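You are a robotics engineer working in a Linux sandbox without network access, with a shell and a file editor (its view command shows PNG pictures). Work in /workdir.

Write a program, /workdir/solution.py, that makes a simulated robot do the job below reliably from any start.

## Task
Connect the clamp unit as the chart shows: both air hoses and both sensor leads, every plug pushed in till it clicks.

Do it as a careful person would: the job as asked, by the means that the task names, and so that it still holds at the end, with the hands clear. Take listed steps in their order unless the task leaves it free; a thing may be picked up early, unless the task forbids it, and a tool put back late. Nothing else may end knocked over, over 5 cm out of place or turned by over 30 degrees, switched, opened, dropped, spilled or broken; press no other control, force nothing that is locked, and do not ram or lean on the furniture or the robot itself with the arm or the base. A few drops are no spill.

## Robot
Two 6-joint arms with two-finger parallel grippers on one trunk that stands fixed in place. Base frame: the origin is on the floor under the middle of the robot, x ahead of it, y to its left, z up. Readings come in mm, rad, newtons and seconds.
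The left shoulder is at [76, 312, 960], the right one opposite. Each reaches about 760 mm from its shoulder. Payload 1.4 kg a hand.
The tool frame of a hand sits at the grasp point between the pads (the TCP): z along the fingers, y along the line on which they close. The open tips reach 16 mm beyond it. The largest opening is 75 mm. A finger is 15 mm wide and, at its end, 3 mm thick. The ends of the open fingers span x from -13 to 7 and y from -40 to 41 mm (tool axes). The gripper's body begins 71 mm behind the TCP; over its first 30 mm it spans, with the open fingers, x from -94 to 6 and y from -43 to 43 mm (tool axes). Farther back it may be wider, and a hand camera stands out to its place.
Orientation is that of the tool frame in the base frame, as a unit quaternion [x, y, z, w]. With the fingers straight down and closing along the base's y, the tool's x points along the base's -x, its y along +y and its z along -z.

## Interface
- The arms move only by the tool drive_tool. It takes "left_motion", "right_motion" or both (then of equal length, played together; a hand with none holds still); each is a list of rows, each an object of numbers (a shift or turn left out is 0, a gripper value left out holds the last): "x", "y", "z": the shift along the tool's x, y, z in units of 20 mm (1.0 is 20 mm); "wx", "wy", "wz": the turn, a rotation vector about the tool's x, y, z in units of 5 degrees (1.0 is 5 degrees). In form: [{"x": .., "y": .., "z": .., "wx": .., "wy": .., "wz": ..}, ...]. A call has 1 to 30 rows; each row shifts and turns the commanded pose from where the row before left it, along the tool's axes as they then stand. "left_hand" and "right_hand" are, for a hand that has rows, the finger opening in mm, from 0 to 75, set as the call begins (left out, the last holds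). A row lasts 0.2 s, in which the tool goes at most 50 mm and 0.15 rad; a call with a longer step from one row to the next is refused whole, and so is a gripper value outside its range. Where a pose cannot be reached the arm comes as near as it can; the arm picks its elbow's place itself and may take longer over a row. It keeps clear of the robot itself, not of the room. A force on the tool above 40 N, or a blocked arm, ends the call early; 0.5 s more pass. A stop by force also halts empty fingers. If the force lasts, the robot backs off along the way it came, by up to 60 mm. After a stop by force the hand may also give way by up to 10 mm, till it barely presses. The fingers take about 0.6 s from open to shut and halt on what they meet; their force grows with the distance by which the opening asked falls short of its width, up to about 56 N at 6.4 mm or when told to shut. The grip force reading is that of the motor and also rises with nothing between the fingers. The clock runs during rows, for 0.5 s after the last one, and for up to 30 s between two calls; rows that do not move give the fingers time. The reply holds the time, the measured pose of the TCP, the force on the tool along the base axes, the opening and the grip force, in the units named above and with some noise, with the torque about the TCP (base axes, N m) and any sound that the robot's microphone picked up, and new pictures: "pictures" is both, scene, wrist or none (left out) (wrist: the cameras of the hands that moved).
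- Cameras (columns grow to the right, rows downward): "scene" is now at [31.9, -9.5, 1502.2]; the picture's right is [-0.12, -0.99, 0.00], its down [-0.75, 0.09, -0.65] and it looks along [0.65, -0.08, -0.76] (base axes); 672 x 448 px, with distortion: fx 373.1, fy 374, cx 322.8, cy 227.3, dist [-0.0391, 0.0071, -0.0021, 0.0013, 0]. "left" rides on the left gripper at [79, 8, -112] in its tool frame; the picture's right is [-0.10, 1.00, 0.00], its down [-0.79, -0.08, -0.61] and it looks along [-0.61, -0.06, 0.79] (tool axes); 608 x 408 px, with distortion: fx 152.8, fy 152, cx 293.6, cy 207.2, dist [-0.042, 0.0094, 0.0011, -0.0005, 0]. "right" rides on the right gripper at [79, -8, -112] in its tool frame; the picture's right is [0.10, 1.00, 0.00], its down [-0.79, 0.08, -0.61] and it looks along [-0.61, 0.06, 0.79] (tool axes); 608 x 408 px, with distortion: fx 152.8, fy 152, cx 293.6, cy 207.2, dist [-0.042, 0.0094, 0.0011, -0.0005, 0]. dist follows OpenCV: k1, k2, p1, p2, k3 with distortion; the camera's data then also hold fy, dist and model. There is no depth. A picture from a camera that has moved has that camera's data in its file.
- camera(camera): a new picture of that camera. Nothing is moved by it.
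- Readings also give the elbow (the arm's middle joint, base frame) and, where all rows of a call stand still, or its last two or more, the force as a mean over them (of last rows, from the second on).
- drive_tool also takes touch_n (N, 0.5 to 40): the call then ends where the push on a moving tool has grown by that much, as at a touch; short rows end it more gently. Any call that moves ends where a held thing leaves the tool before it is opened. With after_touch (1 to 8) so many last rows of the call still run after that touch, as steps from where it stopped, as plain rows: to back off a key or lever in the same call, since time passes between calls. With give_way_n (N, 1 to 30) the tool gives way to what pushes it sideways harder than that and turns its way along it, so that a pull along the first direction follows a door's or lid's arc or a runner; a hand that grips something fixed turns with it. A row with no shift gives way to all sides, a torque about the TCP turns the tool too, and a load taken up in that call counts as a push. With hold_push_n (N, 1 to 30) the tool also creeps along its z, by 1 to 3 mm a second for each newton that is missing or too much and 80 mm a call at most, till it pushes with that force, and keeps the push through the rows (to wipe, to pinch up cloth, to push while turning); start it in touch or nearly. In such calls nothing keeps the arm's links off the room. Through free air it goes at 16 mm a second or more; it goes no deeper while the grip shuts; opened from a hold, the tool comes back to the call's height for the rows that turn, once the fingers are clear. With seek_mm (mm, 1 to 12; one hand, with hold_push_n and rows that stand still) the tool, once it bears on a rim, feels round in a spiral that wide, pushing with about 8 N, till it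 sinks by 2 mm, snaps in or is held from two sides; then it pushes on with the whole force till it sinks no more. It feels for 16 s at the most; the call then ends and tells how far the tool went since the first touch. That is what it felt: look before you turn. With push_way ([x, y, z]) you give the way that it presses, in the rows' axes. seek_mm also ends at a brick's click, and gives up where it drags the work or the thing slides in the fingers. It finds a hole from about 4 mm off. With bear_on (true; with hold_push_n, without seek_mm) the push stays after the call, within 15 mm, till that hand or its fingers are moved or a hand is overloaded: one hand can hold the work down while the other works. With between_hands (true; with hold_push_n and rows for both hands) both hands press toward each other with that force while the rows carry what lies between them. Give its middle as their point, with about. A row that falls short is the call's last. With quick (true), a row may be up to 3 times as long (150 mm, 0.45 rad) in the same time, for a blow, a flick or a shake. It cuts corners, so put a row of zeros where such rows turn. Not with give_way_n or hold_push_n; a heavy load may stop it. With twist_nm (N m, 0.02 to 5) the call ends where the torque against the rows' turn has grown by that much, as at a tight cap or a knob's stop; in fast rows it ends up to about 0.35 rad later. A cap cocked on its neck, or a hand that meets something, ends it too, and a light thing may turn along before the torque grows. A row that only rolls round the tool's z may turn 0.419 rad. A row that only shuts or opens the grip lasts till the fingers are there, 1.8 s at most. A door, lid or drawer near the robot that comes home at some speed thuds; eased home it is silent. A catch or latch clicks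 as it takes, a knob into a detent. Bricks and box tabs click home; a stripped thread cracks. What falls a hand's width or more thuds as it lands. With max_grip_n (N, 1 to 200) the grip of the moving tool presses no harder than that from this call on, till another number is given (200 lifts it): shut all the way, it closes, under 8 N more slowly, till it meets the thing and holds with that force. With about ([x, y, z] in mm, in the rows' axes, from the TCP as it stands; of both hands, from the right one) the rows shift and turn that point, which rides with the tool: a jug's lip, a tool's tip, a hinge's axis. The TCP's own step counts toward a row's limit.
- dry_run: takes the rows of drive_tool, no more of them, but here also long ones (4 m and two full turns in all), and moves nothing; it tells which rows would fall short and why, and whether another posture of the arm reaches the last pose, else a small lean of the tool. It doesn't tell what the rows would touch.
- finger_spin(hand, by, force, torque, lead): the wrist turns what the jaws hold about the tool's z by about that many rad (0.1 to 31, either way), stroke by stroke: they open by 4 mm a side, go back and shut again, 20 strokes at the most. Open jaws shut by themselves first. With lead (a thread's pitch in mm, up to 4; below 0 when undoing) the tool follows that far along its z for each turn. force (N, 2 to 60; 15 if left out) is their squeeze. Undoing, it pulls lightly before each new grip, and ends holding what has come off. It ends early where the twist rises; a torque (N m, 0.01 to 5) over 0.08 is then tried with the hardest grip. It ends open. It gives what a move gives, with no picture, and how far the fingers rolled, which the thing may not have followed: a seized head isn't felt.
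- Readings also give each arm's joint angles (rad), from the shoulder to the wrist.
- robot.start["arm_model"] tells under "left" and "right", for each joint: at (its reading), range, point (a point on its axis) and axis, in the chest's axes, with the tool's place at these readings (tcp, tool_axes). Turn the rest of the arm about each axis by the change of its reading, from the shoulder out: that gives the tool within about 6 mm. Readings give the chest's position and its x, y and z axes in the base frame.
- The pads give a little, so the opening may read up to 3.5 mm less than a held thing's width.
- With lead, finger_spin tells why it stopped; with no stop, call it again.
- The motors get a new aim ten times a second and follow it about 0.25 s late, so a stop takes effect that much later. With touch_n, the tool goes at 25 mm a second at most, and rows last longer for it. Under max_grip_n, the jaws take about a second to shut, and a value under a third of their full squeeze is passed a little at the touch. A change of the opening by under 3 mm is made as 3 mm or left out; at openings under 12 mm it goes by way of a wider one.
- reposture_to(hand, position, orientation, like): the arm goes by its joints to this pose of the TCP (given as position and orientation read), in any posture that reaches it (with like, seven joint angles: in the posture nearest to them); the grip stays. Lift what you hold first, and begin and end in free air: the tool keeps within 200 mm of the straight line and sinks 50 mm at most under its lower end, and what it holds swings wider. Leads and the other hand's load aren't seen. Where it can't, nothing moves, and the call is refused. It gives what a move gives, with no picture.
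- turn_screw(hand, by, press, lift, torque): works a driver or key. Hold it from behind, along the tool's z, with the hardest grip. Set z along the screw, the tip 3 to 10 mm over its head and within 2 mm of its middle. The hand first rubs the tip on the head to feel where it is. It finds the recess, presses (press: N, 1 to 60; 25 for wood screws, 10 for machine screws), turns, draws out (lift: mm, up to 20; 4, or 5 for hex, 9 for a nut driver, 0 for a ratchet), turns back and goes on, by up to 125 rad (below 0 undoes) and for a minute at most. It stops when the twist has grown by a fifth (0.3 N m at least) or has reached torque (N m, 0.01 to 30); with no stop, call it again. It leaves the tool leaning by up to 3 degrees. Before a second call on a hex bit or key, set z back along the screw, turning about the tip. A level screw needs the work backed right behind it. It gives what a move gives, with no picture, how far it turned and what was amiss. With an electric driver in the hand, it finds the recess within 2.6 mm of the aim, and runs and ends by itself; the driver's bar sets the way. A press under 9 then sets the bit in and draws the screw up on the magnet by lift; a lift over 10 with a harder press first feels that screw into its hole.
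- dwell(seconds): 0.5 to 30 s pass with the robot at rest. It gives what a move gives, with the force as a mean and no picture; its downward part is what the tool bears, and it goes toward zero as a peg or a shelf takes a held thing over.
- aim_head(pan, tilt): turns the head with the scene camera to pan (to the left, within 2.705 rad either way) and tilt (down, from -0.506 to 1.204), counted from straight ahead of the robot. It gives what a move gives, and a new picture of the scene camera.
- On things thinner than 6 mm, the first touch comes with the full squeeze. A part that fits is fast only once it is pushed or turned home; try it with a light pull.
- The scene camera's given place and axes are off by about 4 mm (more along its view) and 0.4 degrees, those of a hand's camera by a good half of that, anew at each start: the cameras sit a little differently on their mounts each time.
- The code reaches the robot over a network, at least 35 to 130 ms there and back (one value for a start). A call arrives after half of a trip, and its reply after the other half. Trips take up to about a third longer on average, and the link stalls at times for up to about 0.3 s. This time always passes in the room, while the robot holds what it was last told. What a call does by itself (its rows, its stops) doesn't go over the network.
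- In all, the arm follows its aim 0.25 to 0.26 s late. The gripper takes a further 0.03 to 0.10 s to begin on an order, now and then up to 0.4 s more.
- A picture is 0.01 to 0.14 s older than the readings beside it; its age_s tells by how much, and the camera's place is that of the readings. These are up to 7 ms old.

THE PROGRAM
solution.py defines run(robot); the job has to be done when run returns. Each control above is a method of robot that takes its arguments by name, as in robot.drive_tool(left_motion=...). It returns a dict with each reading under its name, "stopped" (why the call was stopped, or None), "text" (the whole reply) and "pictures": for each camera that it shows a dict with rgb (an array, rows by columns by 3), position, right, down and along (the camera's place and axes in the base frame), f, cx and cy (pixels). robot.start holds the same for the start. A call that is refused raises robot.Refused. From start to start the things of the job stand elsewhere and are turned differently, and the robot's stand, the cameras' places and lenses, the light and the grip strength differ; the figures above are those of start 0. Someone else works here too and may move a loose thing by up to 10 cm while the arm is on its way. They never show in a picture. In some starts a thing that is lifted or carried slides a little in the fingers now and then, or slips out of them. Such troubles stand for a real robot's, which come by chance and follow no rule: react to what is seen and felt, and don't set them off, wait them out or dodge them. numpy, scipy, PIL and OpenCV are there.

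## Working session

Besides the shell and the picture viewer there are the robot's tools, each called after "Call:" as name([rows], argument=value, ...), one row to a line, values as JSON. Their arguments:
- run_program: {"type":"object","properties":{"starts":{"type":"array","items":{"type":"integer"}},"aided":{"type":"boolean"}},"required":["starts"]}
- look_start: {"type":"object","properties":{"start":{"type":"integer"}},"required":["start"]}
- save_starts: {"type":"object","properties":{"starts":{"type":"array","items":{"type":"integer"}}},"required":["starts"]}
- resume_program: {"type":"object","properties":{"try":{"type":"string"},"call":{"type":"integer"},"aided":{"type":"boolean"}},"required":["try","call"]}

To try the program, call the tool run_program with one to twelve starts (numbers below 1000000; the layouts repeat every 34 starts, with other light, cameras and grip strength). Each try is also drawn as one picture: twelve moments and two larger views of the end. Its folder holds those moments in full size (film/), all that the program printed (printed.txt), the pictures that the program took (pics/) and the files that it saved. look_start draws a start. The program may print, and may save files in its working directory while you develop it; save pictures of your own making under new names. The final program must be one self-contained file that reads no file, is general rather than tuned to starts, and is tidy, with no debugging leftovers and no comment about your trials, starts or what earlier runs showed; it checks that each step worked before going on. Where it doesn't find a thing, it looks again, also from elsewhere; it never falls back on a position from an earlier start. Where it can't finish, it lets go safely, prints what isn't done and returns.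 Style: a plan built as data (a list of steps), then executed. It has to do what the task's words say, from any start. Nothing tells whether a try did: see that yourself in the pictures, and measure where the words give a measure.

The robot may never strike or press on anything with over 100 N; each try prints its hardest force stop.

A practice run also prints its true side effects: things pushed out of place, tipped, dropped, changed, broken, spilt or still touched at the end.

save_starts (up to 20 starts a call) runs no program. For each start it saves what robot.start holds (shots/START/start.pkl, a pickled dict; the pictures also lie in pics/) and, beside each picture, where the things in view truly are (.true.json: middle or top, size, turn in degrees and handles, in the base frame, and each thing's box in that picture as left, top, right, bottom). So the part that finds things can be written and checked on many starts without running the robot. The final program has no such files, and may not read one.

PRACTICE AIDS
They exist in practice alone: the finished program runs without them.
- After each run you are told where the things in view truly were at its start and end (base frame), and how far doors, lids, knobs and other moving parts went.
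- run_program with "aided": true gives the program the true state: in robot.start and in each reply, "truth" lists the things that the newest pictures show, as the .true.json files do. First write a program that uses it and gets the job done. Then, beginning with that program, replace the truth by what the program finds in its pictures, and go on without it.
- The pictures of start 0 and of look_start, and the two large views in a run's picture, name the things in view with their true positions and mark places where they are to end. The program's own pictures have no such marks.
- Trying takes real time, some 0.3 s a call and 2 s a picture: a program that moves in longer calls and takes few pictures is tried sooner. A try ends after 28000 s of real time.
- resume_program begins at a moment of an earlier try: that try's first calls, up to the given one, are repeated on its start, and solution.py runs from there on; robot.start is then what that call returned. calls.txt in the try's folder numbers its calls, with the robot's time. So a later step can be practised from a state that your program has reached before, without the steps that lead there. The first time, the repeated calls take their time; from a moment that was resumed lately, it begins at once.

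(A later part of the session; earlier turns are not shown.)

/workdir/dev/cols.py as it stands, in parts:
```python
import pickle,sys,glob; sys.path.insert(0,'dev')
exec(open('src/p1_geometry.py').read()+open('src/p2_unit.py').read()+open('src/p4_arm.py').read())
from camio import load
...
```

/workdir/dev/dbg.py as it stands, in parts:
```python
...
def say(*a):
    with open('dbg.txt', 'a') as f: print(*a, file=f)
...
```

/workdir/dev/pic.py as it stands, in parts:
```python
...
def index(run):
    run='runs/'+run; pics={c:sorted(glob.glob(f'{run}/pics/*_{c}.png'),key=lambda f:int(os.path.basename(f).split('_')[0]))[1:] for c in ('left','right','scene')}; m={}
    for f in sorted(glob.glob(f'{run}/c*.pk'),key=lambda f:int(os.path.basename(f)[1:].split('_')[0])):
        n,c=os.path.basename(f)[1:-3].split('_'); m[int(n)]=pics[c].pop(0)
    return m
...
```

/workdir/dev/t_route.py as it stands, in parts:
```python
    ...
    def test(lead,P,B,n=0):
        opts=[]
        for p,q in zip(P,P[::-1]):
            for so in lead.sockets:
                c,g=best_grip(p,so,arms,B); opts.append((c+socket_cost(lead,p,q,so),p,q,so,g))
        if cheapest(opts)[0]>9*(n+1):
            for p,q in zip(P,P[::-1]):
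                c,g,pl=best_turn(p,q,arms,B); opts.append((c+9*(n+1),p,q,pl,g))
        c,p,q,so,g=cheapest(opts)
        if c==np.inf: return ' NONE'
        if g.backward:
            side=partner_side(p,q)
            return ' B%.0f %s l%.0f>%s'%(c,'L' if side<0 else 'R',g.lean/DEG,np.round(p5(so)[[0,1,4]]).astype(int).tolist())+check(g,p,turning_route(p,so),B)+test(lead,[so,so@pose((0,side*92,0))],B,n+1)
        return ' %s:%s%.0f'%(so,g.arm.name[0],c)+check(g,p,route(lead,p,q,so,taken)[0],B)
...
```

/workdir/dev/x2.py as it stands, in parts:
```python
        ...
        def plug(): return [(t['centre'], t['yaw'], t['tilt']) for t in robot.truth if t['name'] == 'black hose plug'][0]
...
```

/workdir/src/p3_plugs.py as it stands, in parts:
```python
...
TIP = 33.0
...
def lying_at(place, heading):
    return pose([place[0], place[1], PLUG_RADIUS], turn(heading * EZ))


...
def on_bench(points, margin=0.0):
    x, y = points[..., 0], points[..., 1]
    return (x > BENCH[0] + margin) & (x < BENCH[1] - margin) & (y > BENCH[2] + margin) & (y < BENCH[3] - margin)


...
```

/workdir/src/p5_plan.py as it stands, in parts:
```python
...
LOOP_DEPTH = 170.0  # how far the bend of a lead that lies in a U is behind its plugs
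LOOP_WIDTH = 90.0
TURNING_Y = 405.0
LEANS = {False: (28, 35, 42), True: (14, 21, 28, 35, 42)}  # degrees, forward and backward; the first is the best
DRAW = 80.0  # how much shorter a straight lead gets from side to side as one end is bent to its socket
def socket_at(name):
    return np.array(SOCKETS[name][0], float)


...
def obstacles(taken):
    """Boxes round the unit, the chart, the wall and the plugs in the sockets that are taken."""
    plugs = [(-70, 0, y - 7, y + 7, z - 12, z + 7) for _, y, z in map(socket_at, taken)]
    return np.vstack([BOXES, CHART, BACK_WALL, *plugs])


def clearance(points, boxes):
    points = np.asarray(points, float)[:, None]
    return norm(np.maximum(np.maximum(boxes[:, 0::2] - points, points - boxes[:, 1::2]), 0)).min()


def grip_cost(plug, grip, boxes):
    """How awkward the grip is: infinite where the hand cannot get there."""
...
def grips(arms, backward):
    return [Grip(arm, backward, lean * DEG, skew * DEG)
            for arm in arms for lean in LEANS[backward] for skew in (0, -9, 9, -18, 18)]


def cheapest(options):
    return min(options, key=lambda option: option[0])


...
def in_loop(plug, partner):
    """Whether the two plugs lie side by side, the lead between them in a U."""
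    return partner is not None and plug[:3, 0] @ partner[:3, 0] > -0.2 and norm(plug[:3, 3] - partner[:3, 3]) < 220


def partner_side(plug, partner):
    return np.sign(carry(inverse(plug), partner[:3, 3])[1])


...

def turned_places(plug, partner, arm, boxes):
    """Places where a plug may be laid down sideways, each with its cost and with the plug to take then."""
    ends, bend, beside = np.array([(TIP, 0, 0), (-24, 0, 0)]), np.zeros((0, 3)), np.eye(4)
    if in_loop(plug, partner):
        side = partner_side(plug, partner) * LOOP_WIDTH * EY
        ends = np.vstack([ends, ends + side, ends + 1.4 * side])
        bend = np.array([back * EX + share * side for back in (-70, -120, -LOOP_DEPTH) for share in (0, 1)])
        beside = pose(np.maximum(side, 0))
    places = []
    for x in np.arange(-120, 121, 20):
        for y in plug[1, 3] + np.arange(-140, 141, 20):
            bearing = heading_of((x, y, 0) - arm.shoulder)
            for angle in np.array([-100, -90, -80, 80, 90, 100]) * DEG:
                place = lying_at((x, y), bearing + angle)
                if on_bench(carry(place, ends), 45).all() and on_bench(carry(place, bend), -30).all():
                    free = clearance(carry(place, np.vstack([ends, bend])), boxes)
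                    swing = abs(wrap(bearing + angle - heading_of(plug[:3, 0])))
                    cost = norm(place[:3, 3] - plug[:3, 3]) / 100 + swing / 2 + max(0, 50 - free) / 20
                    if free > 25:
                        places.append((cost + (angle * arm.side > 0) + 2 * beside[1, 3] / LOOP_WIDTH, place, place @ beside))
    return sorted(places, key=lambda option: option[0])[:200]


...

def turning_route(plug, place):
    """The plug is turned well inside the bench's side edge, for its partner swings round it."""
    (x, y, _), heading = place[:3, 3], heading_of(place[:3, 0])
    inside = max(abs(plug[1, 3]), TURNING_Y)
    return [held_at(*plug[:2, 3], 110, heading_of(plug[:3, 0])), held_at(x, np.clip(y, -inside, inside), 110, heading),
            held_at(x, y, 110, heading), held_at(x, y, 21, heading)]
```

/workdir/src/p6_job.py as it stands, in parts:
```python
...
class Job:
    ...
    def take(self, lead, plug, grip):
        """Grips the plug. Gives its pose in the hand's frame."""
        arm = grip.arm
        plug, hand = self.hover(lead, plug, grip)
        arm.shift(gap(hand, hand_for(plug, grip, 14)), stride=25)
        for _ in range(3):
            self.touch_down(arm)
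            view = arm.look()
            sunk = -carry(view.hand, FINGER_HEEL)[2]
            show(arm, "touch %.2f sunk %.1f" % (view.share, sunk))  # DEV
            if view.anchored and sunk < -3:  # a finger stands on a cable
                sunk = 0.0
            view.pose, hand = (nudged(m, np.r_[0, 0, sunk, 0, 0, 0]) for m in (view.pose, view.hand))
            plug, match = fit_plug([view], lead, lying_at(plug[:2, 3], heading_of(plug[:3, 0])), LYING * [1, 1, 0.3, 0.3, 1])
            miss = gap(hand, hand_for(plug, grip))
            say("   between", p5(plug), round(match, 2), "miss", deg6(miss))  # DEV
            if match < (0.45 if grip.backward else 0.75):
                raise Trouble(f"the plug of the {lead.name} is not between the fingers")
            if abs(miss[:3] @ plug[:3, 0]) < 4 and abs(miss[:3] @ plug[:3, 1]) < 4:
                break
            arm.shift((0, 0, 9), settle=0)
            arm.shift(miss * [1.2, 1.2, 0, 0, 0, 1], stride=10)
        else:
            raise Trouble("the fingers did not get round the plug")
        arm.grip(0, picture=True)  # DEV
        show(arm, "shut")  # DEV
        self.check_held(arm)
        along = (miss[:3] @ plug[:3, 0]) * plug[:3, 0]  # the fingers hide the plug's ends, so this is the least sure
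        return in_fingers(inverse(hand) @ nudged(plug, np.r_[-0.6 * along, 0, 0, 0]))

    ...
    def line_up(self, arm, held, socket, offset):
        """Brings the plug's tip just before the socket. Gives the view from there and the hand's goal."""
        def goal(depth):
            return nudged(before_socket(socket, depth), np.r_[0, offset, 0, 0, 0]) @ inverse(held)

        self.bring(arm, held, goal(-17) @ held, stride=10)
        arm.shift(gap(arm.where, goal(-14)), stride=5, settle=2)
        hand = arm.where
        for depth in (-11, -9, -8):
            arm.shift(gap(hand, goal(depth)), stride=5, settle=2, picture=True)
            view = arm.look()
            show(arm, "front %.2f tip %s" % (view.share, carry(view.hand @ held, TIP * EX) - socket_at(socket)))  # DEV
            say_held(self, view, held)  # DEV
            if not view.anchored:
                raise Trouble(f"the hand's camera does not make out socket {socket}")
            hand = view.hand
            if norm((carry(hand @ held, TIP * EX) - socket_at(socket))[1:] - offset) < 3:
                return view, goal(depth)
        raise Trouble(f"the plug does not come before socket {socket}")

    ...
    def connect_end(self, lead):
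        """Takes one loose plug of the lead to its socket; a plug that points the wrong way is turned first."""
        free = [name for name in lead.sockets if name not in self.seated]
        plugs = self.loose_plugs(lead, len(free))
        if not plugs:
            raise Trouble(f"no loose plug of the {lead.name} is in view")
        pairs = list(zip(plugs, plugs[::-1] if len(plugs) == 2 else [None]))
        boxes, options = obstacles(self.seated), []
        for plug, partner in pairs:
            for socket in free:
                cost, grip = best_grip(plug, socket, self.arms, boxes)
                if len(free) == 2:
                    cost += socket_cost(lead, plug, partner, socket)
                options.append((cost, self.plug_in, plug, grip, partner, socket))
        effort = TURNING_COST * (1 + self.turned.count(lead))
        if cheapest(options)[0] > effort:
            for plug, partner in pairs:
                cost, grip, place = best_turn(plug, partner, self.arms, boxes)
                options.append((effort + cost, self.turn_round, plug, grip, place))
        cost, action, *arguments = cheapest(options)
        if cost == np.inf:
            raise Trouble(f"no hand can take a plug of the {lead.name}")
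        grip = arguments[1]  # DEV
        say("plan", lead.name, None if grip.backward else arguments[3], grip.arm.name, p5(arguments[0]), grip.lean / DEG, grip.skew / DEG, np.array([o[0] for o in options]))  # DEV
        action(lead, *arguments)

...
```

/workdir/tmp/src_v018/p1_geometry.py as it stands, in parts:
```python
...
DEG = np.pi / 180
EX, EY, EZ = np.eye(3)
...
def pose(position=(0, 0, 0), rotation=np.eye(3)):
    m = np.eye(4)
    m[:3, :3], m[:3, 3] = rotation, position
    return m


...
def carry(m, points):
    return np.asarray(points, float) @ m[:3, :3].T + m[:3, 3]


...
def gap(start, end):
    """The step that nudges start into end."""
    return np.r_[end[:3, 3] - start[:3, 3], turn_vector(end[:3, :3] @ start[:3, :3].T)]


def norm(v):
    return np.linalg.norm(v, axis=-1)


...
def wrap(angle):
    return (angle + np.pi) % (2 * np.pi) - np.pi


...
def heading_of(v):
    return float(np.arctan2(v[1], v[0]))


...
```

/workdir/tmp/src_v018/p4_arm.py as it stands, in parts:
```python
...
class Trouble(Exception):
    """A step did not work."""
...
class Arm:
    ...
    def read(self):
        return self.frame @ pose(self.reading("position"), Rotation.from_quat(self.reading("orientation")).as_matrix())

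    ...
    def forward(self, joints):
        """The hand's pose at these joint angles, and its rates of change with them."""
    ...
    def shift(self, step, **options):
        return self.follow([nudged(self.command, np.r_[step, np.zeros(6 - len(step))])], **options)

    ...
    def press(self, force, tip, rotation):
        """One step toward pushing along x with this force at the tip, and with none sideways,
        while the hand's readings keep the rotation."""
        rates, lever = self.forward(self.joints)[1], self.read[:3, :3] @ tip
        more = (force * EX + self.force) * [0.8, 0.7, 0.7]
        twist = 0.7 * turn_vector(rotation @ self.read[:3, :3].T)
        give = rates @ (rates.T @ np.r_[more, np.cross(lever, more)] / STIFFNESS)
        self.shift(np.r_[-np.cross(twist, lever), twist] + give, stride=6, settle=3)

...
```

View /workdir/tmp/a.png

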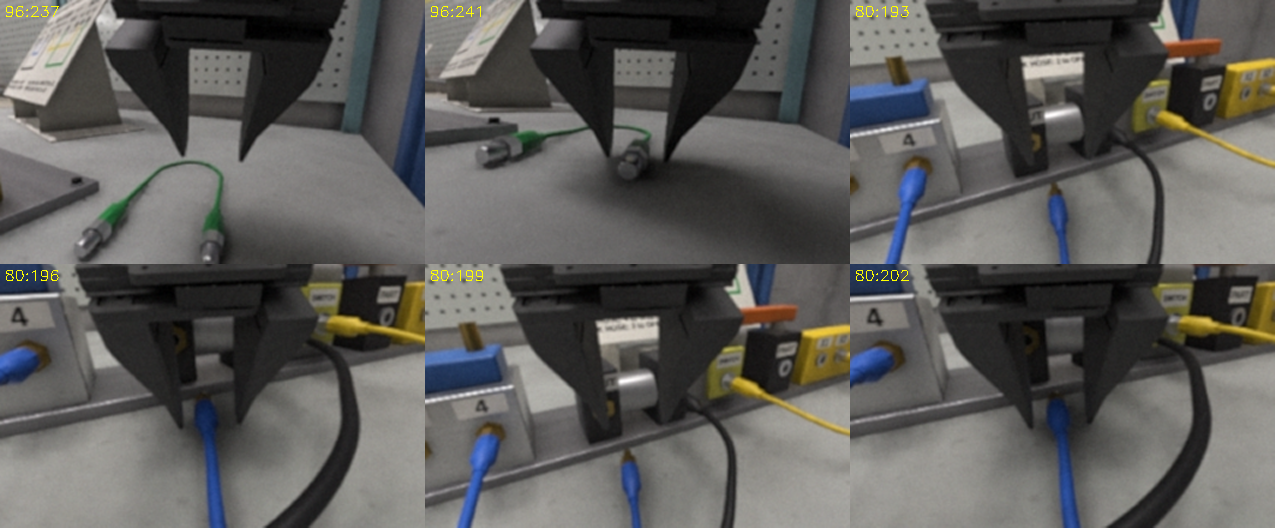

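```bash
cd /workdir; rm -rf tmp/src_v020; cp -r src tmp/src_v020; python3 - <<'E'
p='src/p5_plan.py'; s=open(p).read()
a=s.index('def turned_places'); b=s.index('def turning_route')
s=s[:a]+'''def places_round(plug, arm, outline, bend, boxes):
    """Places near a plug, with their costs, at which it would lie well for the arm to take it forward."""
    for x in np.arange(-120, 121, 20):
        for y in plug[1, 3] + np.arange(-140, 141, 20):
            bearing = heading_of((x, y, 0) - arm.shoulder)
            for angle in np.array([-100, -90, -80, -55, 55, 80, 90, 100]) * DEG:
                place = lying_at((x, y), bearing + angle)
                if on_bench(carry(place, outline), 45).all() and on_bench(carry(place, bend), -30).all():
                    free = clearance(carry(place, np.vstack([outline, bend])), boxes)
                    swing = abs(wrap(bearing + angle - heading_of(plug[:3, 0])))
                    if free > 25:
                        yield norm(place[:3, 3] - plug[:3, 3]) / 100 + swing / 2 + max(0, 50 - free) / 20, place


def places_for_one(plug, arm, boxes, seats):
    """Places for a single plug. With its other end in a socket, it stays only where it points away from that."""
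    for cost, place in places_round(plug, arm, PLUG_ENDS, PLUG_ENDS, boxes):
        for name in seats:
            away = place[:3, 3] - (-110, socket_at(name)[1], 0)
            cost += 2 * abs(wrap(heading_of(away) - heading_of(place[:3, 0]))) + abs(norm(away) - 150) / 40
        yield cost, place, place


def places_for_loop(lead, plug, partner, arm, boxes):
    """Places for one plug of a U, each with its cost and with the left plug, which is to be taken then."""
    side = partner_side(plug, partner) * LOOP_WIDTH * EY
    outline = np.vstack([PLUG_ENDS + share * side for share in (0, 1, 1.4)])
    bend = np.array([back * EX + share * side for back in (-70, -120, -LOOP_DEPTH) for share in (0, 1)])
    for cost, place in places_round(plug, arm, outline, bend, boxes):
        cost += (place[1, 0] * arm.side > 0) + 2 * (side[1] > 0)
        if not lead.air:
            # A soft lead is not turned as a whole: its partner must be left behind, on the far side.
            cost += max(0, place[0, 3] + 70 - partner[0, 3]) / 10 + 30 * ((place[:3, :3] @ side)[0] < 0)
        yield cost, place, place @ pose(np.maximum(side, 0))
    if abs(plug[0, 3]) > 60:  # it may first be fetched, unturned, to where there is reach and room
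        yield 6.0, lying_at((0, arm.side * 430 + side[1] / 2), np.pi), None


def best_turn(lead, plug, partner, arms, taken):
    """The cost, the grip and the place with which a plug can be laid down so as to be taken forward."""
    boxes, server = obstacles(taken), arms[int(socket_at(lead.sockets[1])[1] < 0)]
    if in_loop(plug, partner):
        places = places_for_loop(lead, plug, partner, server, boxes)
    else:
        places = places_for_one(plug, server, boxes, [name for name in lead.sockets if name in taken])
    takes = {}
    for grip in grips(arms, True) + grips(arms, False):
        square = grip._replace(skew=0)
        takes[square] = cheapest([takes.get(square, (np.inf, None)), (grip_cost(plug, grip, boxes), grip)])
    best = (np.inf, None, None)
    for cost, place, following in sorted(places, key=lambda option: option[0])[:300]:
        if cost + cheapest(takes.values())[0] >= best[0]:
            break
        if following is not None:
            cost += grip_cost(following, grips([server], False)[0], boxes)
        for square, (more, grip) in takes.items():
            if cost + more < best[0]:
                best = cheapest([best, (cost + more + grip_cost(place, square, boxes), grip, place)])
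    return best


'''+s[b:]
s=s.replace("LOOP_WIDTH = 90.0\n","LOOP_WIDTH = 90.0\nPLUG_ENDS = np.array([(TIP, 0, 0), (-24, 0, 0)])\n")
open(p,'w').write(s)

p='src/p6_job.py'; s=open(p).read()
s=s.replace("best_turn(plug, partner, self.arms, boxes)","best_turn(lead, plug, partner, self.arms, self.seated)")
s=s.replace('''            if match < (0.45 if grip.backward else 0.75):
                raise Trouble(f"the plug of the {lead.name} is not between the fingers")
''','''            if match < 0.45:
                if grip.backward:  # seen from its tip, a plug shows too little of its colour
                    break
                raise Trouble(f"the plug of the {lead.name} is not between the fingers")
''')
s=s.replace('''        hand = arm.where
        for depth in (-11, -9, -8):
            arm.shift(gap(hand, goal(depth)), stride=5, settle=2, picture=True)
''','''        step = gap(arm.where, goal(-11))
        for depth, slack in ((-11, 3), (-9, 4), (-8, 6)):
            arm.shift(step, stride=5, settle=2, picture=True)
''')
s=s.replace('''            hand = view.hand
            if norm((carry(hand @ held, TIP * EX) - socket_at(socket))[1:] - offset) < 3:
                return view, goal(depth)
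''','''            if norm((carry(view.hand @ held, TIP * EX) - socket_at(socket))[1:] - offset) < slack:
                return view, goal(depth)
            step = 0.7 * gap(view.hand, goal(depth + 2))
''')
s=s.replace('''say("plan", lead.name, None if grip.backward else arguments[3], grip.arm.name,''','''say("plan", lead.name, arguments[3] if len(arguments) > 3 else None, grip.arm.name, "B" if grip.backward else "F",''')
open(p,'w').write(s)

p='src/p4_arm.py'; s=open(p).read()
s=s.replace('''        more = (force * EX + self.force) * [0.8, 0.7, 0.7]
''','''        more = np.clip((force * EX + self.force) * [0.8, 0.7, 0.7], [-15, -3, -3], [4.5, 3, 3])
''')
open(p,'w').write(s)
p='dev/t_route.py'; s=open(p).read()
s=s.replace("best_turn(p,q,arms,B)","best_turn(lead,p,q,arms,taken)").replace("if g.backward:","if not isinstance(so,str):")
open(p,'w').write(s)
E
./mk.sh; export OMP_NUM_THREADS=1 OPENBLAS_NUM_THREADS=1
python3 dev/t_route.py 0 > tmp/r0.txt & python3 dev/t_route.py 1 > tmp/r1.txt; wait; cat tmp/r0.txt tmp/r1.txt | sort -n
```

```text
0  | B12 L l28>[0, 476, -66] r0.13 f33 4:l0 r0.21 f17 | B11 L l14>[-100, -441, 72] r0.25 f74 PART:r0 r0.35 f35 18s
3  | B11 L l14>[0, 440, -68] r0.42 f30 4:l0 r0.37 f17 | B11 L l14>[-60, -442, 71] r0.49 f41 PART:r0 r0.34 f35 14s
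4  | B10 L l14>[60, 441, -76] r0.24 f27 4:l0 r0.27 f17 | B13 L l21>[0, -447, 78] r0.03 f20 PART:r0 r0.18 f35 11s
5  | B10 L l14>[40, 429, -83] r0.41 f19 4:l0 r0.37 f17 | B12 L l21>[-20, -436, 51] r0.17 f27 PART:r0 r0.50 f35 11s
6  | B10 L l14>[40, 440, -89] r0.21 f30 4:l0 r0.25 f17 | B13 L l28>[-100, -432, 53] r0.10 f26 PART:r0 r0.37 f35 16s
7  | B11 L l14>[20, 446, -68] r0.34 f16 4:l0 r0.36 f17 | B10 L l14>[-40, -442, 72] r0.50 f39 PART:r0 r0.35 f35 13s
8  | B10 L l14>[20, 428, -90] r0.44 f19 4:l0 r0.36 f17 | B13 L l28>[-80, -439, 50] r0.14 f24 PART:r0 r0.36 f35 14s
10  | B13 L l28>[0, 471, -68] r0.15 f15 4:l0 r0.22 f17 | B11 L l14>[-100, -442, 71] r0.40 f75 PART:r0 r0.35 f35 18s
11  | B11 L l14>[40, 440, -64] r0.16 f29 4:l0 r0.20 f17 | B13 L l28>[-40, -437, 80] r0.32 f17 PART:r0 r0.35 f35 8s
12  | B14 R l21>[-60, 413, -84] r0.24 f33 4:l0 r0.25 f17 | B18 R l35>[0, -385, 180] r0.09 f40 B20 L l14>[-80, -437, 60] r0.09 f49 PART:r0 r0.37 f35 15s
13  | B10 L l14>[0, 432, -78] r0.32 f25 4:l0 r0.35 f17 | B12 L l14>[-40, -432, 68] r0.05 f29 PART:r0 r0.37 f35 13s
14  | B11 L l14>[0, 435, -71] r0.30 f24 4:l0 r0.32 f17 | B11 L l14>[-100, -406, 76] r0.40 f64 PART:r0 r0.34 f35 12s
15  | B11 L l14>[0, 430, -60] r0.27 f25 4:l0 r0.56 f17 | B11 L l14>[-40, -434, 72] r0.34 f28 PART:r0 r0.35 f35 10s
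16  | B12 L l21>[0, 412, -103] r0.57 f15 4:l0 r0.17 f17 | B11 L l14>[-120, -431, 57] r0.51 f68 PART:r1 r0.16 f35 13s
18  | B12 L l21>[0, 444, -67] r0.35 f17 4:l0 r0.37 f17 | B11 L l14>[-40, -437, 72] r0.38 f34 PART:r0 r0.35 f35 9s
21  | B10 L l14>[0, 435, -82] r0.42 f25 4:l0 r0.36 f17 | B11 L l14>[-80, -430, 57] r0.49 f45 PART:r0 r0.35 f35 13s
23  | B10 L l14>[0, 427, -89] r0.44 f19 4:l0 r0.36 f17 | B11 L l14>[-80, -432, 52] r0.21 f47 PART:r0 r0.36 f35 13s
25  | B11 L l14>[40, 433, -68] r0.12 f22 4:l0 r0.28 f17 | B11 L l14>[-80, -423, 67] r0.33 f42 PART:r0 r0.36 f35 15s
27  | B10 L l14>[0, 430, -90] r0.44 f24 4:l0 r0.36 f17 | PART:r3 r-0.08 f28 10s
28  | B14 R l21>[-60, 424, -84] r0.23 f33 4:l0 r0.22 f17 | B15 L l42>[-100, -419, 61] r0.13 f17 PART:r0 r0.36 f35 13s
29  | B12 R l14>[-40, 422, -68] r0.32 f21 4:l0 r0.22 f17 | B16 R l28>[0, -385, 180] r0.18 f40 B20 L l14>[-80, -437, 65] r0.26 f49 PART:r0 r0.36 f35 20s
30  | B10 L l14>[60, 447, -70] r0.23 f22 4:l0 r0.26 f17 | B15 R l14>[0, -385, 180] r0.59 f40 B20 L l14>[-80, -437, 70] r0.50 f52 PART:r0 r0.33 f35 17s
33  | B13 L l21>[-20, 451, -52] r0.05 f35 4:l0 r0.30 f17 | B11 L l21>[0, -463, 89] r0.23 f33 PART:r0 r0.18 f35 18s
```

Call:
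run_program(starts=[114,131,132,102,130,118,109,117,123,125,127,116], aided=true)

```text
start 114: the program ran to its end; ended at 660 s after 353 calls; force stops 0; side effects: none; picture: runs/021_start114/film.png
truly, at the start (base frame, mm): blue air hose middle [680.0, 328.0, 744.0]; blue hose plug middle [582.0, 363.0, 747.0], turned -88.0 degrees; blue hose plug middle [585.0, 287.0, 747.0], turned -88.0 degrees; black air hose middle [402.0, 175.0, 744.0]; black hose plug middle [367.0, 362.0, 747.0], turned 10.0 degrees; black hose plug middle [436.0, -11.0, 747.0], turned 10.0 degrees; yellow sensor lead middle [433.0, -363.0, 744.0]; yellow sensor plug middle [451.0, -175.0, 747.0], turned -5.0 degrees; yellow sensor plug middle [414.0, -552.0, 747.0], turned -5.0 degrees; green sensor lead middle [696.0, -454.0, 744.0]; green sensor plug middle [595.0, -480.0, 747.0], turned -55.0 degrees; green sensor plug middle [639.0, -542.0, 747.0], turned -55.0 degrees
truly, at the end (base frame, mm): blue air hose middle [404.0, 101.0, 781.0]; blue hose plug middle [500.0, 55.0, 790.0], turned 90.0 degrees; blue hose plug middle [500.0, 145.0, 790.0], turned 90.0 degrees; black air hose middle [410.0, 87.0, 782.0]; black hose plug middle [499.0, 194.0, 790.0], turned -89.0 degrees; black hose plug middle [499.0, -20.0, 790.0], turned 90.0 degrees; yellow sensor lead middle [417.0, -195.0, 765.0]; yellow sensor plug middle [499.0, -90.0, 790.0], turned -88.0 degrees; yellow sensor plug middle [498.0, -309.0, 791.0], turned -88.0 degrees; green sensor lead middle [391.0, -234.0, 767.0]; green sensor plug middle [499.0, -185.0, 790.0], turned -90.0 degrees; green sensor plug middle [454.0, -335.0, 747.0], turned -129.0 degrees
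green lead: the fingers did not get round the plug
green lead: the right arm: out of reach
green lead: the fingers did not get round the plug
Stopped: the right arm: out of reach
Not done: green lead to X3

start 131: the program ran to its end; ended at 571 s after 297 calls; force stops 0; side effects: none; picture: runs/021_start131/film.png
truly, at the start (base frame, mm): blue air hose middle [583.0, 362.0, 744.0]; blue hose plug middle [486.0, 396.0, 747.0], turned -88.0 degrees; blue hose plug middle [489.0, 320.0, 747.0], turned -88.0 degrees; black air hose middle [432.0, 195.0, 744.0]; black hose plug middle [429.0, 385.0, 747.0], turned 1.0 degrees; black hose plug middle [435.0, 6.0, 747.0], turned 1.0 degrees; yellow sensor lead middle [374.0, -228.0, 744.0]; yellow sensor plug middle [381.0, -39.0, 747.0], turned -2.0 degrees; yellow sensor plug middle [366.0, -418.0, 747.0], turned -2.0 degrees; green sensor lead middle [692.0, -420.0, 744.0]; green sensor plug middle [589.0, -434.0, 747.0], turned -61.0 degrees; green sensor plug middle [626.0, -500.0, 747.0], turned -61.0 degrees
truly, at the end (base frame, mm): blue air hose middle [404.0, 151.0, 781.0]; blue hose plug middle [499.0, 105.0, 790.0], turned 90.0 degrees; blue hose plug middle [500.0, 195.0, 790.0], turned 90.0 degrees; black air hose middle [410.0, 138.0, 782.0]; black hose plug middle [500.0, 245.0, 790.0], turned -89.0 degrees; black hose plug middle [499.0, 30.0, 790.0], turned 89.0 degrees; yellow sensor lead middle [413.0, -150.0, 776.0]; yellow sensor plug middle [499.0, -40.0, 790.0], turned -89.0 degrees; yellow sensor plug middle [499.0, -260.0, 790.0], turned 91.0 degrees; green sensor lead middle [411.0, -220.0, 779.0]; green sensor plug middle [499.0, -305.0, 790.0],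 turned 90.0 degrees; green sensor plug middle [499.0, -135.0, 790.0], turned 90.0 degrees
All eight plugs clicked and are in their sockets.

start 132: the program ran to its end; ended at 542 s after 276 calls; force stops 0; side effects: none; picture: runs/021_start132/film.png
truly, at the start (base frame, mm): blue air hose middle [635.0, 456.0, 744.0]; blue hose plug middle [546.0, 508.0, 747.0], turned -99.0 degrees; blue hose plug middle [534.0, 433.0, 747.0], turned -99.0 degrees; black air hose middle [338.0, 169.0, 744.0]; black hose plug middle [333.0, 358.0, 747.0], turned 1.0 degrees; black hose plug middle [342.0, -21.0, 747.0], turned 1.0 degrees; yellow sensor lead middle [393.0, -230.0, 744.0]; yellow sensor plug middle [395.0, -40.0, 747.0], turned -1.0 degrees; yellow sensor plug middle [393.0, -419.0, 748.0], turned -4.0 degrees; green sensor lead middle [432.0, -349.0, 744.0]; green sensor plug middle [335.0, -311.0, 747.0], turned -89.0 degrees; green sensor plug middle [336.0, -387.0, 747.0], turned -90.0 degrees
truly, at the end (base frame, mm): blue air hose middle [354.0, 201.0, 781.0]; blue hose plug middle [449.0, 155.0, 790.0], turned 90.0 degrees; blue hose plug middle [449.0, 245.0, 790.0], turned 90.0 degrees; black air hose middle [360.0, 187.0, 782.0]; black hose plug middle [449.0, 294.0, 790.0], turned -87.0 degrees; black hose plug middle [449.0, 80.0, 790.0], turned 90.0 degrees; yellow sensor lead middle [364.0, -109.0, 777.0]; yellow sensor plug middle [449.0, 10.0, 790.0], turned -88.0 degrees; yellow sensor plug middle [449.0, -210.0, 789.0], turned -96.0 degrees; green sensor lead middle [286.0, -172.0, 734.0]; green sensor plug middle [252.0, -156.0, 637.0], turned -26.0 degrees; green sensor plug middle [239.0, -210.0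, 668.0], turned -61.0 degrees
green lead: no loose plug of the green lead is in view
green lead: no loose plug of the green lead is in view
Not done: green lead to X3, green lead to PART

start 102: the program ran to its end; ended at 571 s after 302 calls; force stops 0; side effects: none; picture: runs/021_start102/film.png
truly, at the start (base frame, mm): blue air hose middle [661.0, 522.0, 744.0]; blue hose plug middle [558.0, 510.0, 747.0], turned -62.0 degrees; blue hose plug middle [594.0, 443.0, 747.0], turned -62.0 degrees; black air hose middle [417.0, 140.0, 744.0]; black hose plug middle [457.0, 325.0, 747.0], turned -12.0 degrees; black hose plug middle [376.0, -45.0, 747.0], turned -12.0 degrees; yellow sensor lead middle [405.0, -240.0, 744.0]; yellow sensor plug middle [421.0, -51.0, 747.0], turned -5.0 degrees; yellow sensor plug middle [388.0, -429.0, 747.0], turned -5.0 degrees; green sensor lead middle [591.0, -352.0, 744.0]; green sensor plug middle [487.0, -370.0, 747.0], turned -58.0 degrees; green sensor plug middle [528.0, -434.0, 747.0], turned -58.0 degrees
truly, at the end (base frame, mm): blue air hose middle [404.0, 201.0, 781.0]; blue hose plug middle [499.0, 155.0, 790.0], turned 90.0 degrees; blue hose plug middle [499.0, 245.0, 790.0], turned 90.0 degrees; black air hose middle [410.0, 187.0, 782.0]; black hose plug middle [499.0, 295.0, 790.0], turned -89.0 degrees; black hose plug middle [499.0, 80.0, 790.0], turned 90.0 degrees; yellow sensor lead middle [413.0, -99.0, 778.0]; yellow sensor plug middle [499.0, 10.0, 790.0], turned -89.0 degrees; yellow sensor plug middle [499.0, -210.0, 790.0], turned -90.0 degrees; green sensor lead middle [411.0, -169.0, 779.0]; green sensor plug middle [499.0, -255.0, 790.0], turned 90.0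 degrees; green sensor plug middle [499.0, -85.0, 790.0], turned 90.0 degrees
All eight plugs clicked and are in their sockets.

start 130: the program ran to its end; ended at 622 s after 325 calls; force stops 0; side effects: none; picture: runs/021_start130/film.png
truly, at the start (base frame, mm): blue air hose middle [649.0, 279.0, 744.0]; blue hose plug middle [580.0, 355.0, 747.0], turned -116.0 degrees; blue hose plug middle [546.0, 287.0, 747.0], turned -116.0 degrees; black air hose middle [442.0, 175.0, 744.0]; black hose plug middle [424.0, 364.0, 747.0], turned 5.0 degrees; black hose plug middle [461.0, -13.0, 747.0], turned 5.0 degrees; yellow sensor lead middle [429.0, -340.0, 744.0]; yellow sensor plug middle [465.0, -154.0, 747.0], turned -11.0 degrees; yellow sensor plug middle [393.0, -526.0, 747.0], turned -11.0 degrees; green sensor lead middle [685.0, -462.0, 744.0]; green sensor plug middle [581.0, -461.0, 747.0], turned -69.0 degrees; green sensor plug middle [609.0, -532.0, 747.0], turned -69.0 degrees
truly, at the end (base frame, mm): blue air hose middle [404.0, 101.0, 781.0]; blue hose plug middle [499.0, 55.0, 790.0], turned 89.0 degrees; blue hose plug middle [499.0, 145.0, 790.0], turned 90.0 degrees; black air hose middle [410.0, 88.0, 782.0]; black hose plug middle [500.0, 195.0, 790.0], turned -89.0 degrees; black hose plug middle [499.0, -20.0, 790.0], turned 89.0 degrees; yellow sensor lead middle [413.0, -199.0, 776.0]; yellow sensor plug middle [499.0, -91.0, 790.0], turned -88.0 degrees; yellow sensor plug middle [499.0, -310.0, 790.0], turned -90.0 degrees; green sensor lead middle [411.0, -270.0, 779.0]; green sensor plug middle [499.0, -355.0, 790.0], turned 90.0 degrees; green sensor plug middle [499.0, -185.0, 790.0],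 turned 90.0 degrees
All eight plugs clicked and are in their sockets.

start 118: the program ran to its end; ended at 638 s after 348 calls; force stops 0; side effects: none; picture: runs/021_start118/film.png
truly, at the start (base frame, mm): blue air hose middle [532.0, 237.0, 744.0]; blue hose plug middle [455.0, 299.0, 747.0], turned -113.0 degrees; blue hose plug middle [425.0, 230.0, 747.0], turned -113.0 degrees; black air hose middle [354.0, 47.0, 744.0]; black hose plug middle [314.0, 232.0, 747.0], turned 12.0 degrees; black hose plug middle [394.0, -138.0, 747.0], turned 12.0 degrees; yellow sensor lead middle [323.0, -283.0, 744.0]; yellow sensor plug middle [332.0, -94.0, 747.0], turned -3.0 degrees; yellow sensor plug middle [314.0, -472.0, 747.0], turned -3.0 degrees; green sensor lead middle [483.0, -576.0, 744.0]; green sensor plug middle [409.0, -504.0, 747.0], turned -113.0 degrees; green sensor plug middle [379.0, -574.0, 747.0], turned -113.0 degrees
truly, at the end (base frame, mm): blue air hose middle [355.0, 42.0, 779.0]; blue hose plug middle [449.0, 5.0, 790.0], turned 89.0 degrees; blue hose plug middle [449.0, 95.0, 790.0], turned 89.0 degrees; black air hose middle [361.0, 38.0, 780.0]; black hose plug middle [449.0, 145.0, 790.0], turned -89.0 degrees; black hose plug middle [449.0, -70.0, 790.0], turned 90.0 degrees; yellow sensor lead middle [363.0, -250.0, 776.0]; yellow sensor plug middle [449.0, -140.0, 790.0], turned -90.0 degrees; yellow sensor plug middle [449.0, -360.0, 790.0], turned 90.0 degrees; green sensor lead middle [361.0, -320.0, 779.0]; green sensor plug middle [449.0, -405.0, 790.0], turned 90.0 degrees; green sensor plug middle [449.0, -235.0, 790.0], turned 90.0 degrees
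All eight plugs clicked and are in their sockets.

start 109: the program ran to its end; ended at 541 s after 283 calls; force stops 0; side effects: none; picture: runs/021_start109/film.png
truly, at the start (base frame, mm): blue air hose middle [565.0, 444.0, 744.0]; blue hose plug middle [464.0, 468.0, 747.0], turned -82.0 degrees; blue hose plug middle [475.0, 392.0, 747.0], turned -82.0 degrees; black air hose middle [332.0, 275.0, 744.0]; black hose plug middle [335.0, 465.0, 747.0], turned -1.0 degrees; black hose plug middle [330.0, 86.0, 747.0], turned -1.0 degrees; yellow sensor lead middle [352.0, -205.0, 744.0]; yellow sensor plug middle [381.0, -18.0, 747.0], turned -9.0 degrees; yellow sensor plug middle [322.0, -393.0, 747.0], turned -9.0 degrees; green sensor lead middle [551.0, -463.0, 744.0]; green sensor plug middle [498.0, -373.0, 747.0], turned -128.0 degrees; green sensor plug middle [451.0, -433.0, 747.0], turned -128.0 degrees
truly, at the end (base frame, mm): blue air hose middle [354.0, 201.0, 781.0]; blue hose plug middle [449.0, 155.0, 790.0], turned 90.0 degrees; blue hose plug middle [449.0, 245.0, 790.0], turned 90.0 degrees; black air hose middle [360.0, 187.0, 781.0]; black hose plug middle [449.0, 294.0, 790.0], turned -88.0 degrees; black hose plug middle [449.0, 80.0, 790.0], turned 90.0 degrees; yellow sensor lead middle [363.0, -99.0, 776.0]; yellow sensor plug middle [449.0, 10.0, 790.0], turned -89.0 degrees; yellow sensor plug middle [449.0, -210.0, 790.0], turned -90.0 degrees; green sensor lead middle [361.0, -170.0, 778.0]; green sensor plug middle [449.0, -255.0, 790.0], turned 90.0 degrees; green sensor plug middle [449.0, -85.0, 790.0], turned 90.0 degrees
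All eight plugs clicked and are in their sockets.

start 117: the program ran to its end; ended at 586 s after 318 calls; force stops 0; side effects: none; picture: runs/021_start117/film.png
truly, at the start (base frame, mm): blue air hose middle [551.0, 417.0, 744.0]; blue hose plug middle [491.0, 501.0, 747.0], turned -123.0 degrees; blue hose plug middle [449.0, 437.0, 747.0], turned -123.0 degrees; black air hose middle [325.0, 171.0, 744.0]; black hose plug middle [339.0, 360.0, 747.0], turned -4.0 degrees; black hose plug middle [312.0, -18.0, 747.0], turned -4.0 degrees; yellow sensor lead middle [333.0, -120.0, 744.0]; yellow sensor plug middle [339.0, 69.0, 747.0], turned -2.0 degrees; yellow sensor plug middle [328.0, -309.0, 747.0], turned -2.0 degrees; green sensor lead middle [593.0, -366.0, 744.0]; green sensor plug middle [489.0, -357.0, 747.0], turned -74.0 degrees; green sensor plug middle [510.0, -430.0, 747.0], turned -74.0 degrees
truly, at the end (base frame, mm): blue air hose middle [354.0, 202.0, 781.0]; blue hose plug middle [449.0, 155.0, 790.0], turned 90.0 degrees; blue hose plug middle [449.0, 245.0, 790.0], turned 90.0 degrees; black air hose middle [360.0, 187.0, 782.0]; black hose plug middle [449.0, 295.0, 790.0], turned -89.0 degrees; black hose plug middle [449.0, 80.0, 790.0], turned 90.0 degrees; yellow sensor lead middle [363.0, -100.0, 778.0]; yellow sensor plug middle [449.0, 10.0, 790.0], turned -89.0 degrees; yellow sensor plug middle [449.0, -210.0, 790.0], turned 89.0 degrees; green sensor lead middle [362.0, -170.0, 779.0]; green sensor plug middle [449.0, -255.0, 790.0], turned 90.0 degrees; green sensor plug middle [449.0, -85.0, 790.0], turned 90.0 degrees
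All eight plugs clicked and are in their sockets.

start 123: the program ran to its end; ended at 568 s after 300 calls; force stops 0; side effects: none; picture: runs/021_start123/film.png
truly, at the start (base frame, mm): blue air hose middle [538.0, 346.0, 744.0]; blue hose plug middle [448.0, 397.0, 747.0], turned -98.0 degrees; blue hose plug middle [437.0, 322.0, 747.0], turned -98.0 degrees; black air hose middle [336.0, 152.0, 744.0]; black hose plug middle [312.0, 340.0, 747.0], turned 7.0 degrees; black hose plug middle [360.0, -36.0, 747.0], turned 7.0 degrees; yellow sensor lead middle [336.0, -348.0, 744.0]; yellow sensor plug middle [345.0, -159.0, 747.0], turned -3.0 degrees; yellow sensor plug middle [327.0, -538.0, 747.0], turned -3.0 degrees; green sensor lead middle [539.0, -483.0, 744.0]; green sensor plug middle [450.0, -428.0, 747.0], turned -101.0 degrees; green sensor plug middle [436.0, -503.0, 747.0], turned -101.0 degrees
truly, at the end (base frame, mm): blue air hose middle [354.0, 102.0, 781.0]; blue hose plug middle [449.0, 55.0, 790.0], turned 89.0 degrees; blue hose plug middle [450.0, 145.0, 790.0], turned 90.0 degrees; black air hose middle [360.0, 87.0, 781.0]; black hose plug middle [449.0, 194.0, 790.0], turned -88.0 degrees; black hose plug middle [449.0, -20.0, 790.0], turned 90.0 degrees; yellow sensor lead middle [363.0, -199.0, 776.0]; yellow sensor plug middle [449.0, -90.0, 790.0], turned -89.0 degrees; yellow sensor plug middle [449.0, -310.0, 790.0], turned -89.0 degrees; green sensor lead middle [361.0, -270.0, 779.0]; green sensor plug middle [449.0, -355.0, 790.0], turned 90.0 degrees; green sensor plug middle [449.0, -185.0, 790.0], turned 90.0 degrees
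All eight plugs clicked and are in their sockets.

start 125: the program ran to its end; ended at 547 s after 298 calls; force stops 0; side effects: none; picture: runs/021_start125/film.png
truly, at the start (base frame, mm): blue air hose middle [525.0, 321.0, 744.0]; blue hose plug middle [427.0, 354.0, 747.0], turned -87.0 degrees; blue hose plug middle [431.0, 278.0, 747.0], turned -87.0 degrees; black air hose middle [367.0, 143.0, 744.0]; black hose plug middle [319.0, 326.0, 747.0], turned 15.0 degrees; black hose plug middle [415.0, -41.0, 747.0], turned 15.0 degrees; yellow sensor lead middle [399.0, -391.0, 744.0]; yellow sensor plug middle [421.0, -203.0, 747.0], turned -7.0 degrees; yellow sensor plug middle [377.0, -579.0, 747.0], turned -7.0 degrees; green sensor lead middle [551.0, -572.0, 744.0]; green sensor plug middle [459.0, -525.0, 747.0], turned -96.0 degrees; green sensor plug middle [451.0, -600.0, 747.0], turned -96.0 degrees; connection chart middle [690.0, -251.0, 903.0], turned -90.0 degrees
truly, at the end (base frame, mm): blue air hose middle [354.0, 51.0, 779.0]; blue hose plug middle [449.0, 5.0, 789.0], turned 90.0 degrees; blue hose plug middle [449.0, 95.0, 790.0], turned 90.0 degrees; black air hose middle [360.0, 38.0, 781.0]; black hose plug middle [449.0, 145.0, 790.0], turned -89.0 degrees; black hose plug middle [449.0, -70.0, 790.0], turned 89.0 degrees; yellow sensor lead middle [363.0, -249.0, 776.0]; yellow sensor plug middle [449.0, -140.0, 790.0], turned -89.0 degrees; yellow sensor plug middle [449.0, -360.0, 790.0], turned -90.0 degrees; green sensor lead middle [361.0, -320.0, 779.0]; green sensor plug middle [449.0, -405.0, 790.0], turned 89.0 degrees; green sensor plug middle [449.0, -235.0, 790.0], turned 90.0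 degrees
All eight plugs clicked and are in their sockets.

start 127: the program ran to its end; ended at 579 s after 326 calls; force stops 0; side effects: none; picture: runs/021_start127/film.png
truly, at the start (base frame, mm): blue air hose middle [663.0, 389.0, 744.0]; blue hose plug middle [575.0, 443.0, 747.0], turned -100.0 degrees; blue hose plug middle [562.0, 368.0, 747.0], turned -100.0 degrees; black air hose middle [491.0, 232.0, 744.0]; black hose plug middle [505.0, 421.0, 747.0], turned -4.0 degrees; black hose plug middle [478.0, 43.0, 747.0], turned -4.0 degrees; yellow sensor lead middle [396.0, -244.0, 744.0]; yellow sensor plug middle [363.0, -58.0, 747.0], turned 10.0 degrees; yellow sensor plug middle [429.0, -431.0, 747.0], turned 10.0 degrees; green sensor lead middle [593.0, -458.0, 744.0]; green sensor plug middle [499.0, -412.0, 747.0], turned -95.0 degrees; green sensor plug middle [493.0, -488.0, 747.0], turned -95.0 degrees
truly, at the end (base frame, mm): blue air hose middle [404.0, 152.0, 780.0]; blue hose plug middle [499.0, 105.0, 790.0], turned 90.0 degrees; blue hose plug middle [499.0, 195.0, 790.0], turned 90.0 degrees; black air hose middle [410.0, 138.0, 781.0]; black hose plug middle [499.0, 245.0, 790.0], turned -88.0 degrees; black hose plug middle [499.0, 30.0, 790.0], turned -100.0 degrees; yellow sensor lead middle [413.0, -149.0, 776.0]; yellow sensor plug middle [499.0, -40.0, 790.0], turned -89.0 degrees; yellow sensor plug middle [499.0, -260.0, 790.0], turned -89.0 degrees; green sensor lead middle [412.0, -219.0, 779.0]; green sensor plug middle [499.0, -305.0, 790.0], turned 90.0 degrees; green sensor plug middle [499.0, -135.0, 790.0], turned 90.0 degrees
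All eight plugs clicked and are in their sockets.

start 116: the program ran to its end; ended at 643 s after 357 calls; force stops 0; side effects: none; picture: runs/021_start116/film.png
truly, at the start (base frame, mm): blue air hose middle [610.0, 406.0, 744.0]; blue hose plug middle [546.0, 482.0, 747.0], turned -115.0 degrees; blue hose plug middle [504.0, 421.0, 747.0], turned -118.0 degrees; black air hose middle [423.0, 180.0, 744.0]; black hose plug middle [404.0, 369.0, 747.0], turned 6.0 degrees; black hose plug middle [442.0, -8.0, 747.0], turned 6.0 degrees; yellow sensor lead middle [377.0, -125.0, 744.0]; yellow sensor plug middle [378.0, 64.0, 747.0], turned 0.0 degrees; yellow sensor plug middle [376.0, -315.0, 747.0], turned 0.0 degrees; green sensor lead middle [580.0, -343.0, 744.0]; green sensor plug middle [473.0, -332.0, 747.0], turned -68.0 degrees; green sensor plug middle [501.0, -403.0, 747.0], turned -69.0 degrees
truly, at the end (base frame, mm): blue air hose middle [404.0, 201.0, 780.0]; blue hose plug middle [500.0, 155.0, 790.0], turned 90.0 degrees; blue hose plug middle [499.0, 245.0, 790.0], turned 90.0 degrees; black air hose middle [410.0, 187.0, 782.0]; black hose plug middle [499.0, 294.0, 790.0], turned -88.0 degrees; black hose plug middle [499.0, 80.0, 790.0], turned 90.0 degrees; yellow sensor lead middle [413.0, -100.0, 778.0]; yellow sensor plug middle [499.0, 10.0, 790.0], turned -90.0 degrees; yellow sensor plug middle [499.0, -210.0, 790.0], turned 90.0 degrees; green sensor lead middle [412.0, -165.0, 779.0]; green sensor plug middle [499.0, -255.0, 790.0], turned 90.0 degrees; green sensor plug middle [499.0, -85.0, 789.0], turned 90.0 degrees
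yellow lead: the right arm: stopped in row 6 (right hand): the arm was blocked; the commanded pose is now the measured one
All eight plugs clicked and are in their sockets.
```

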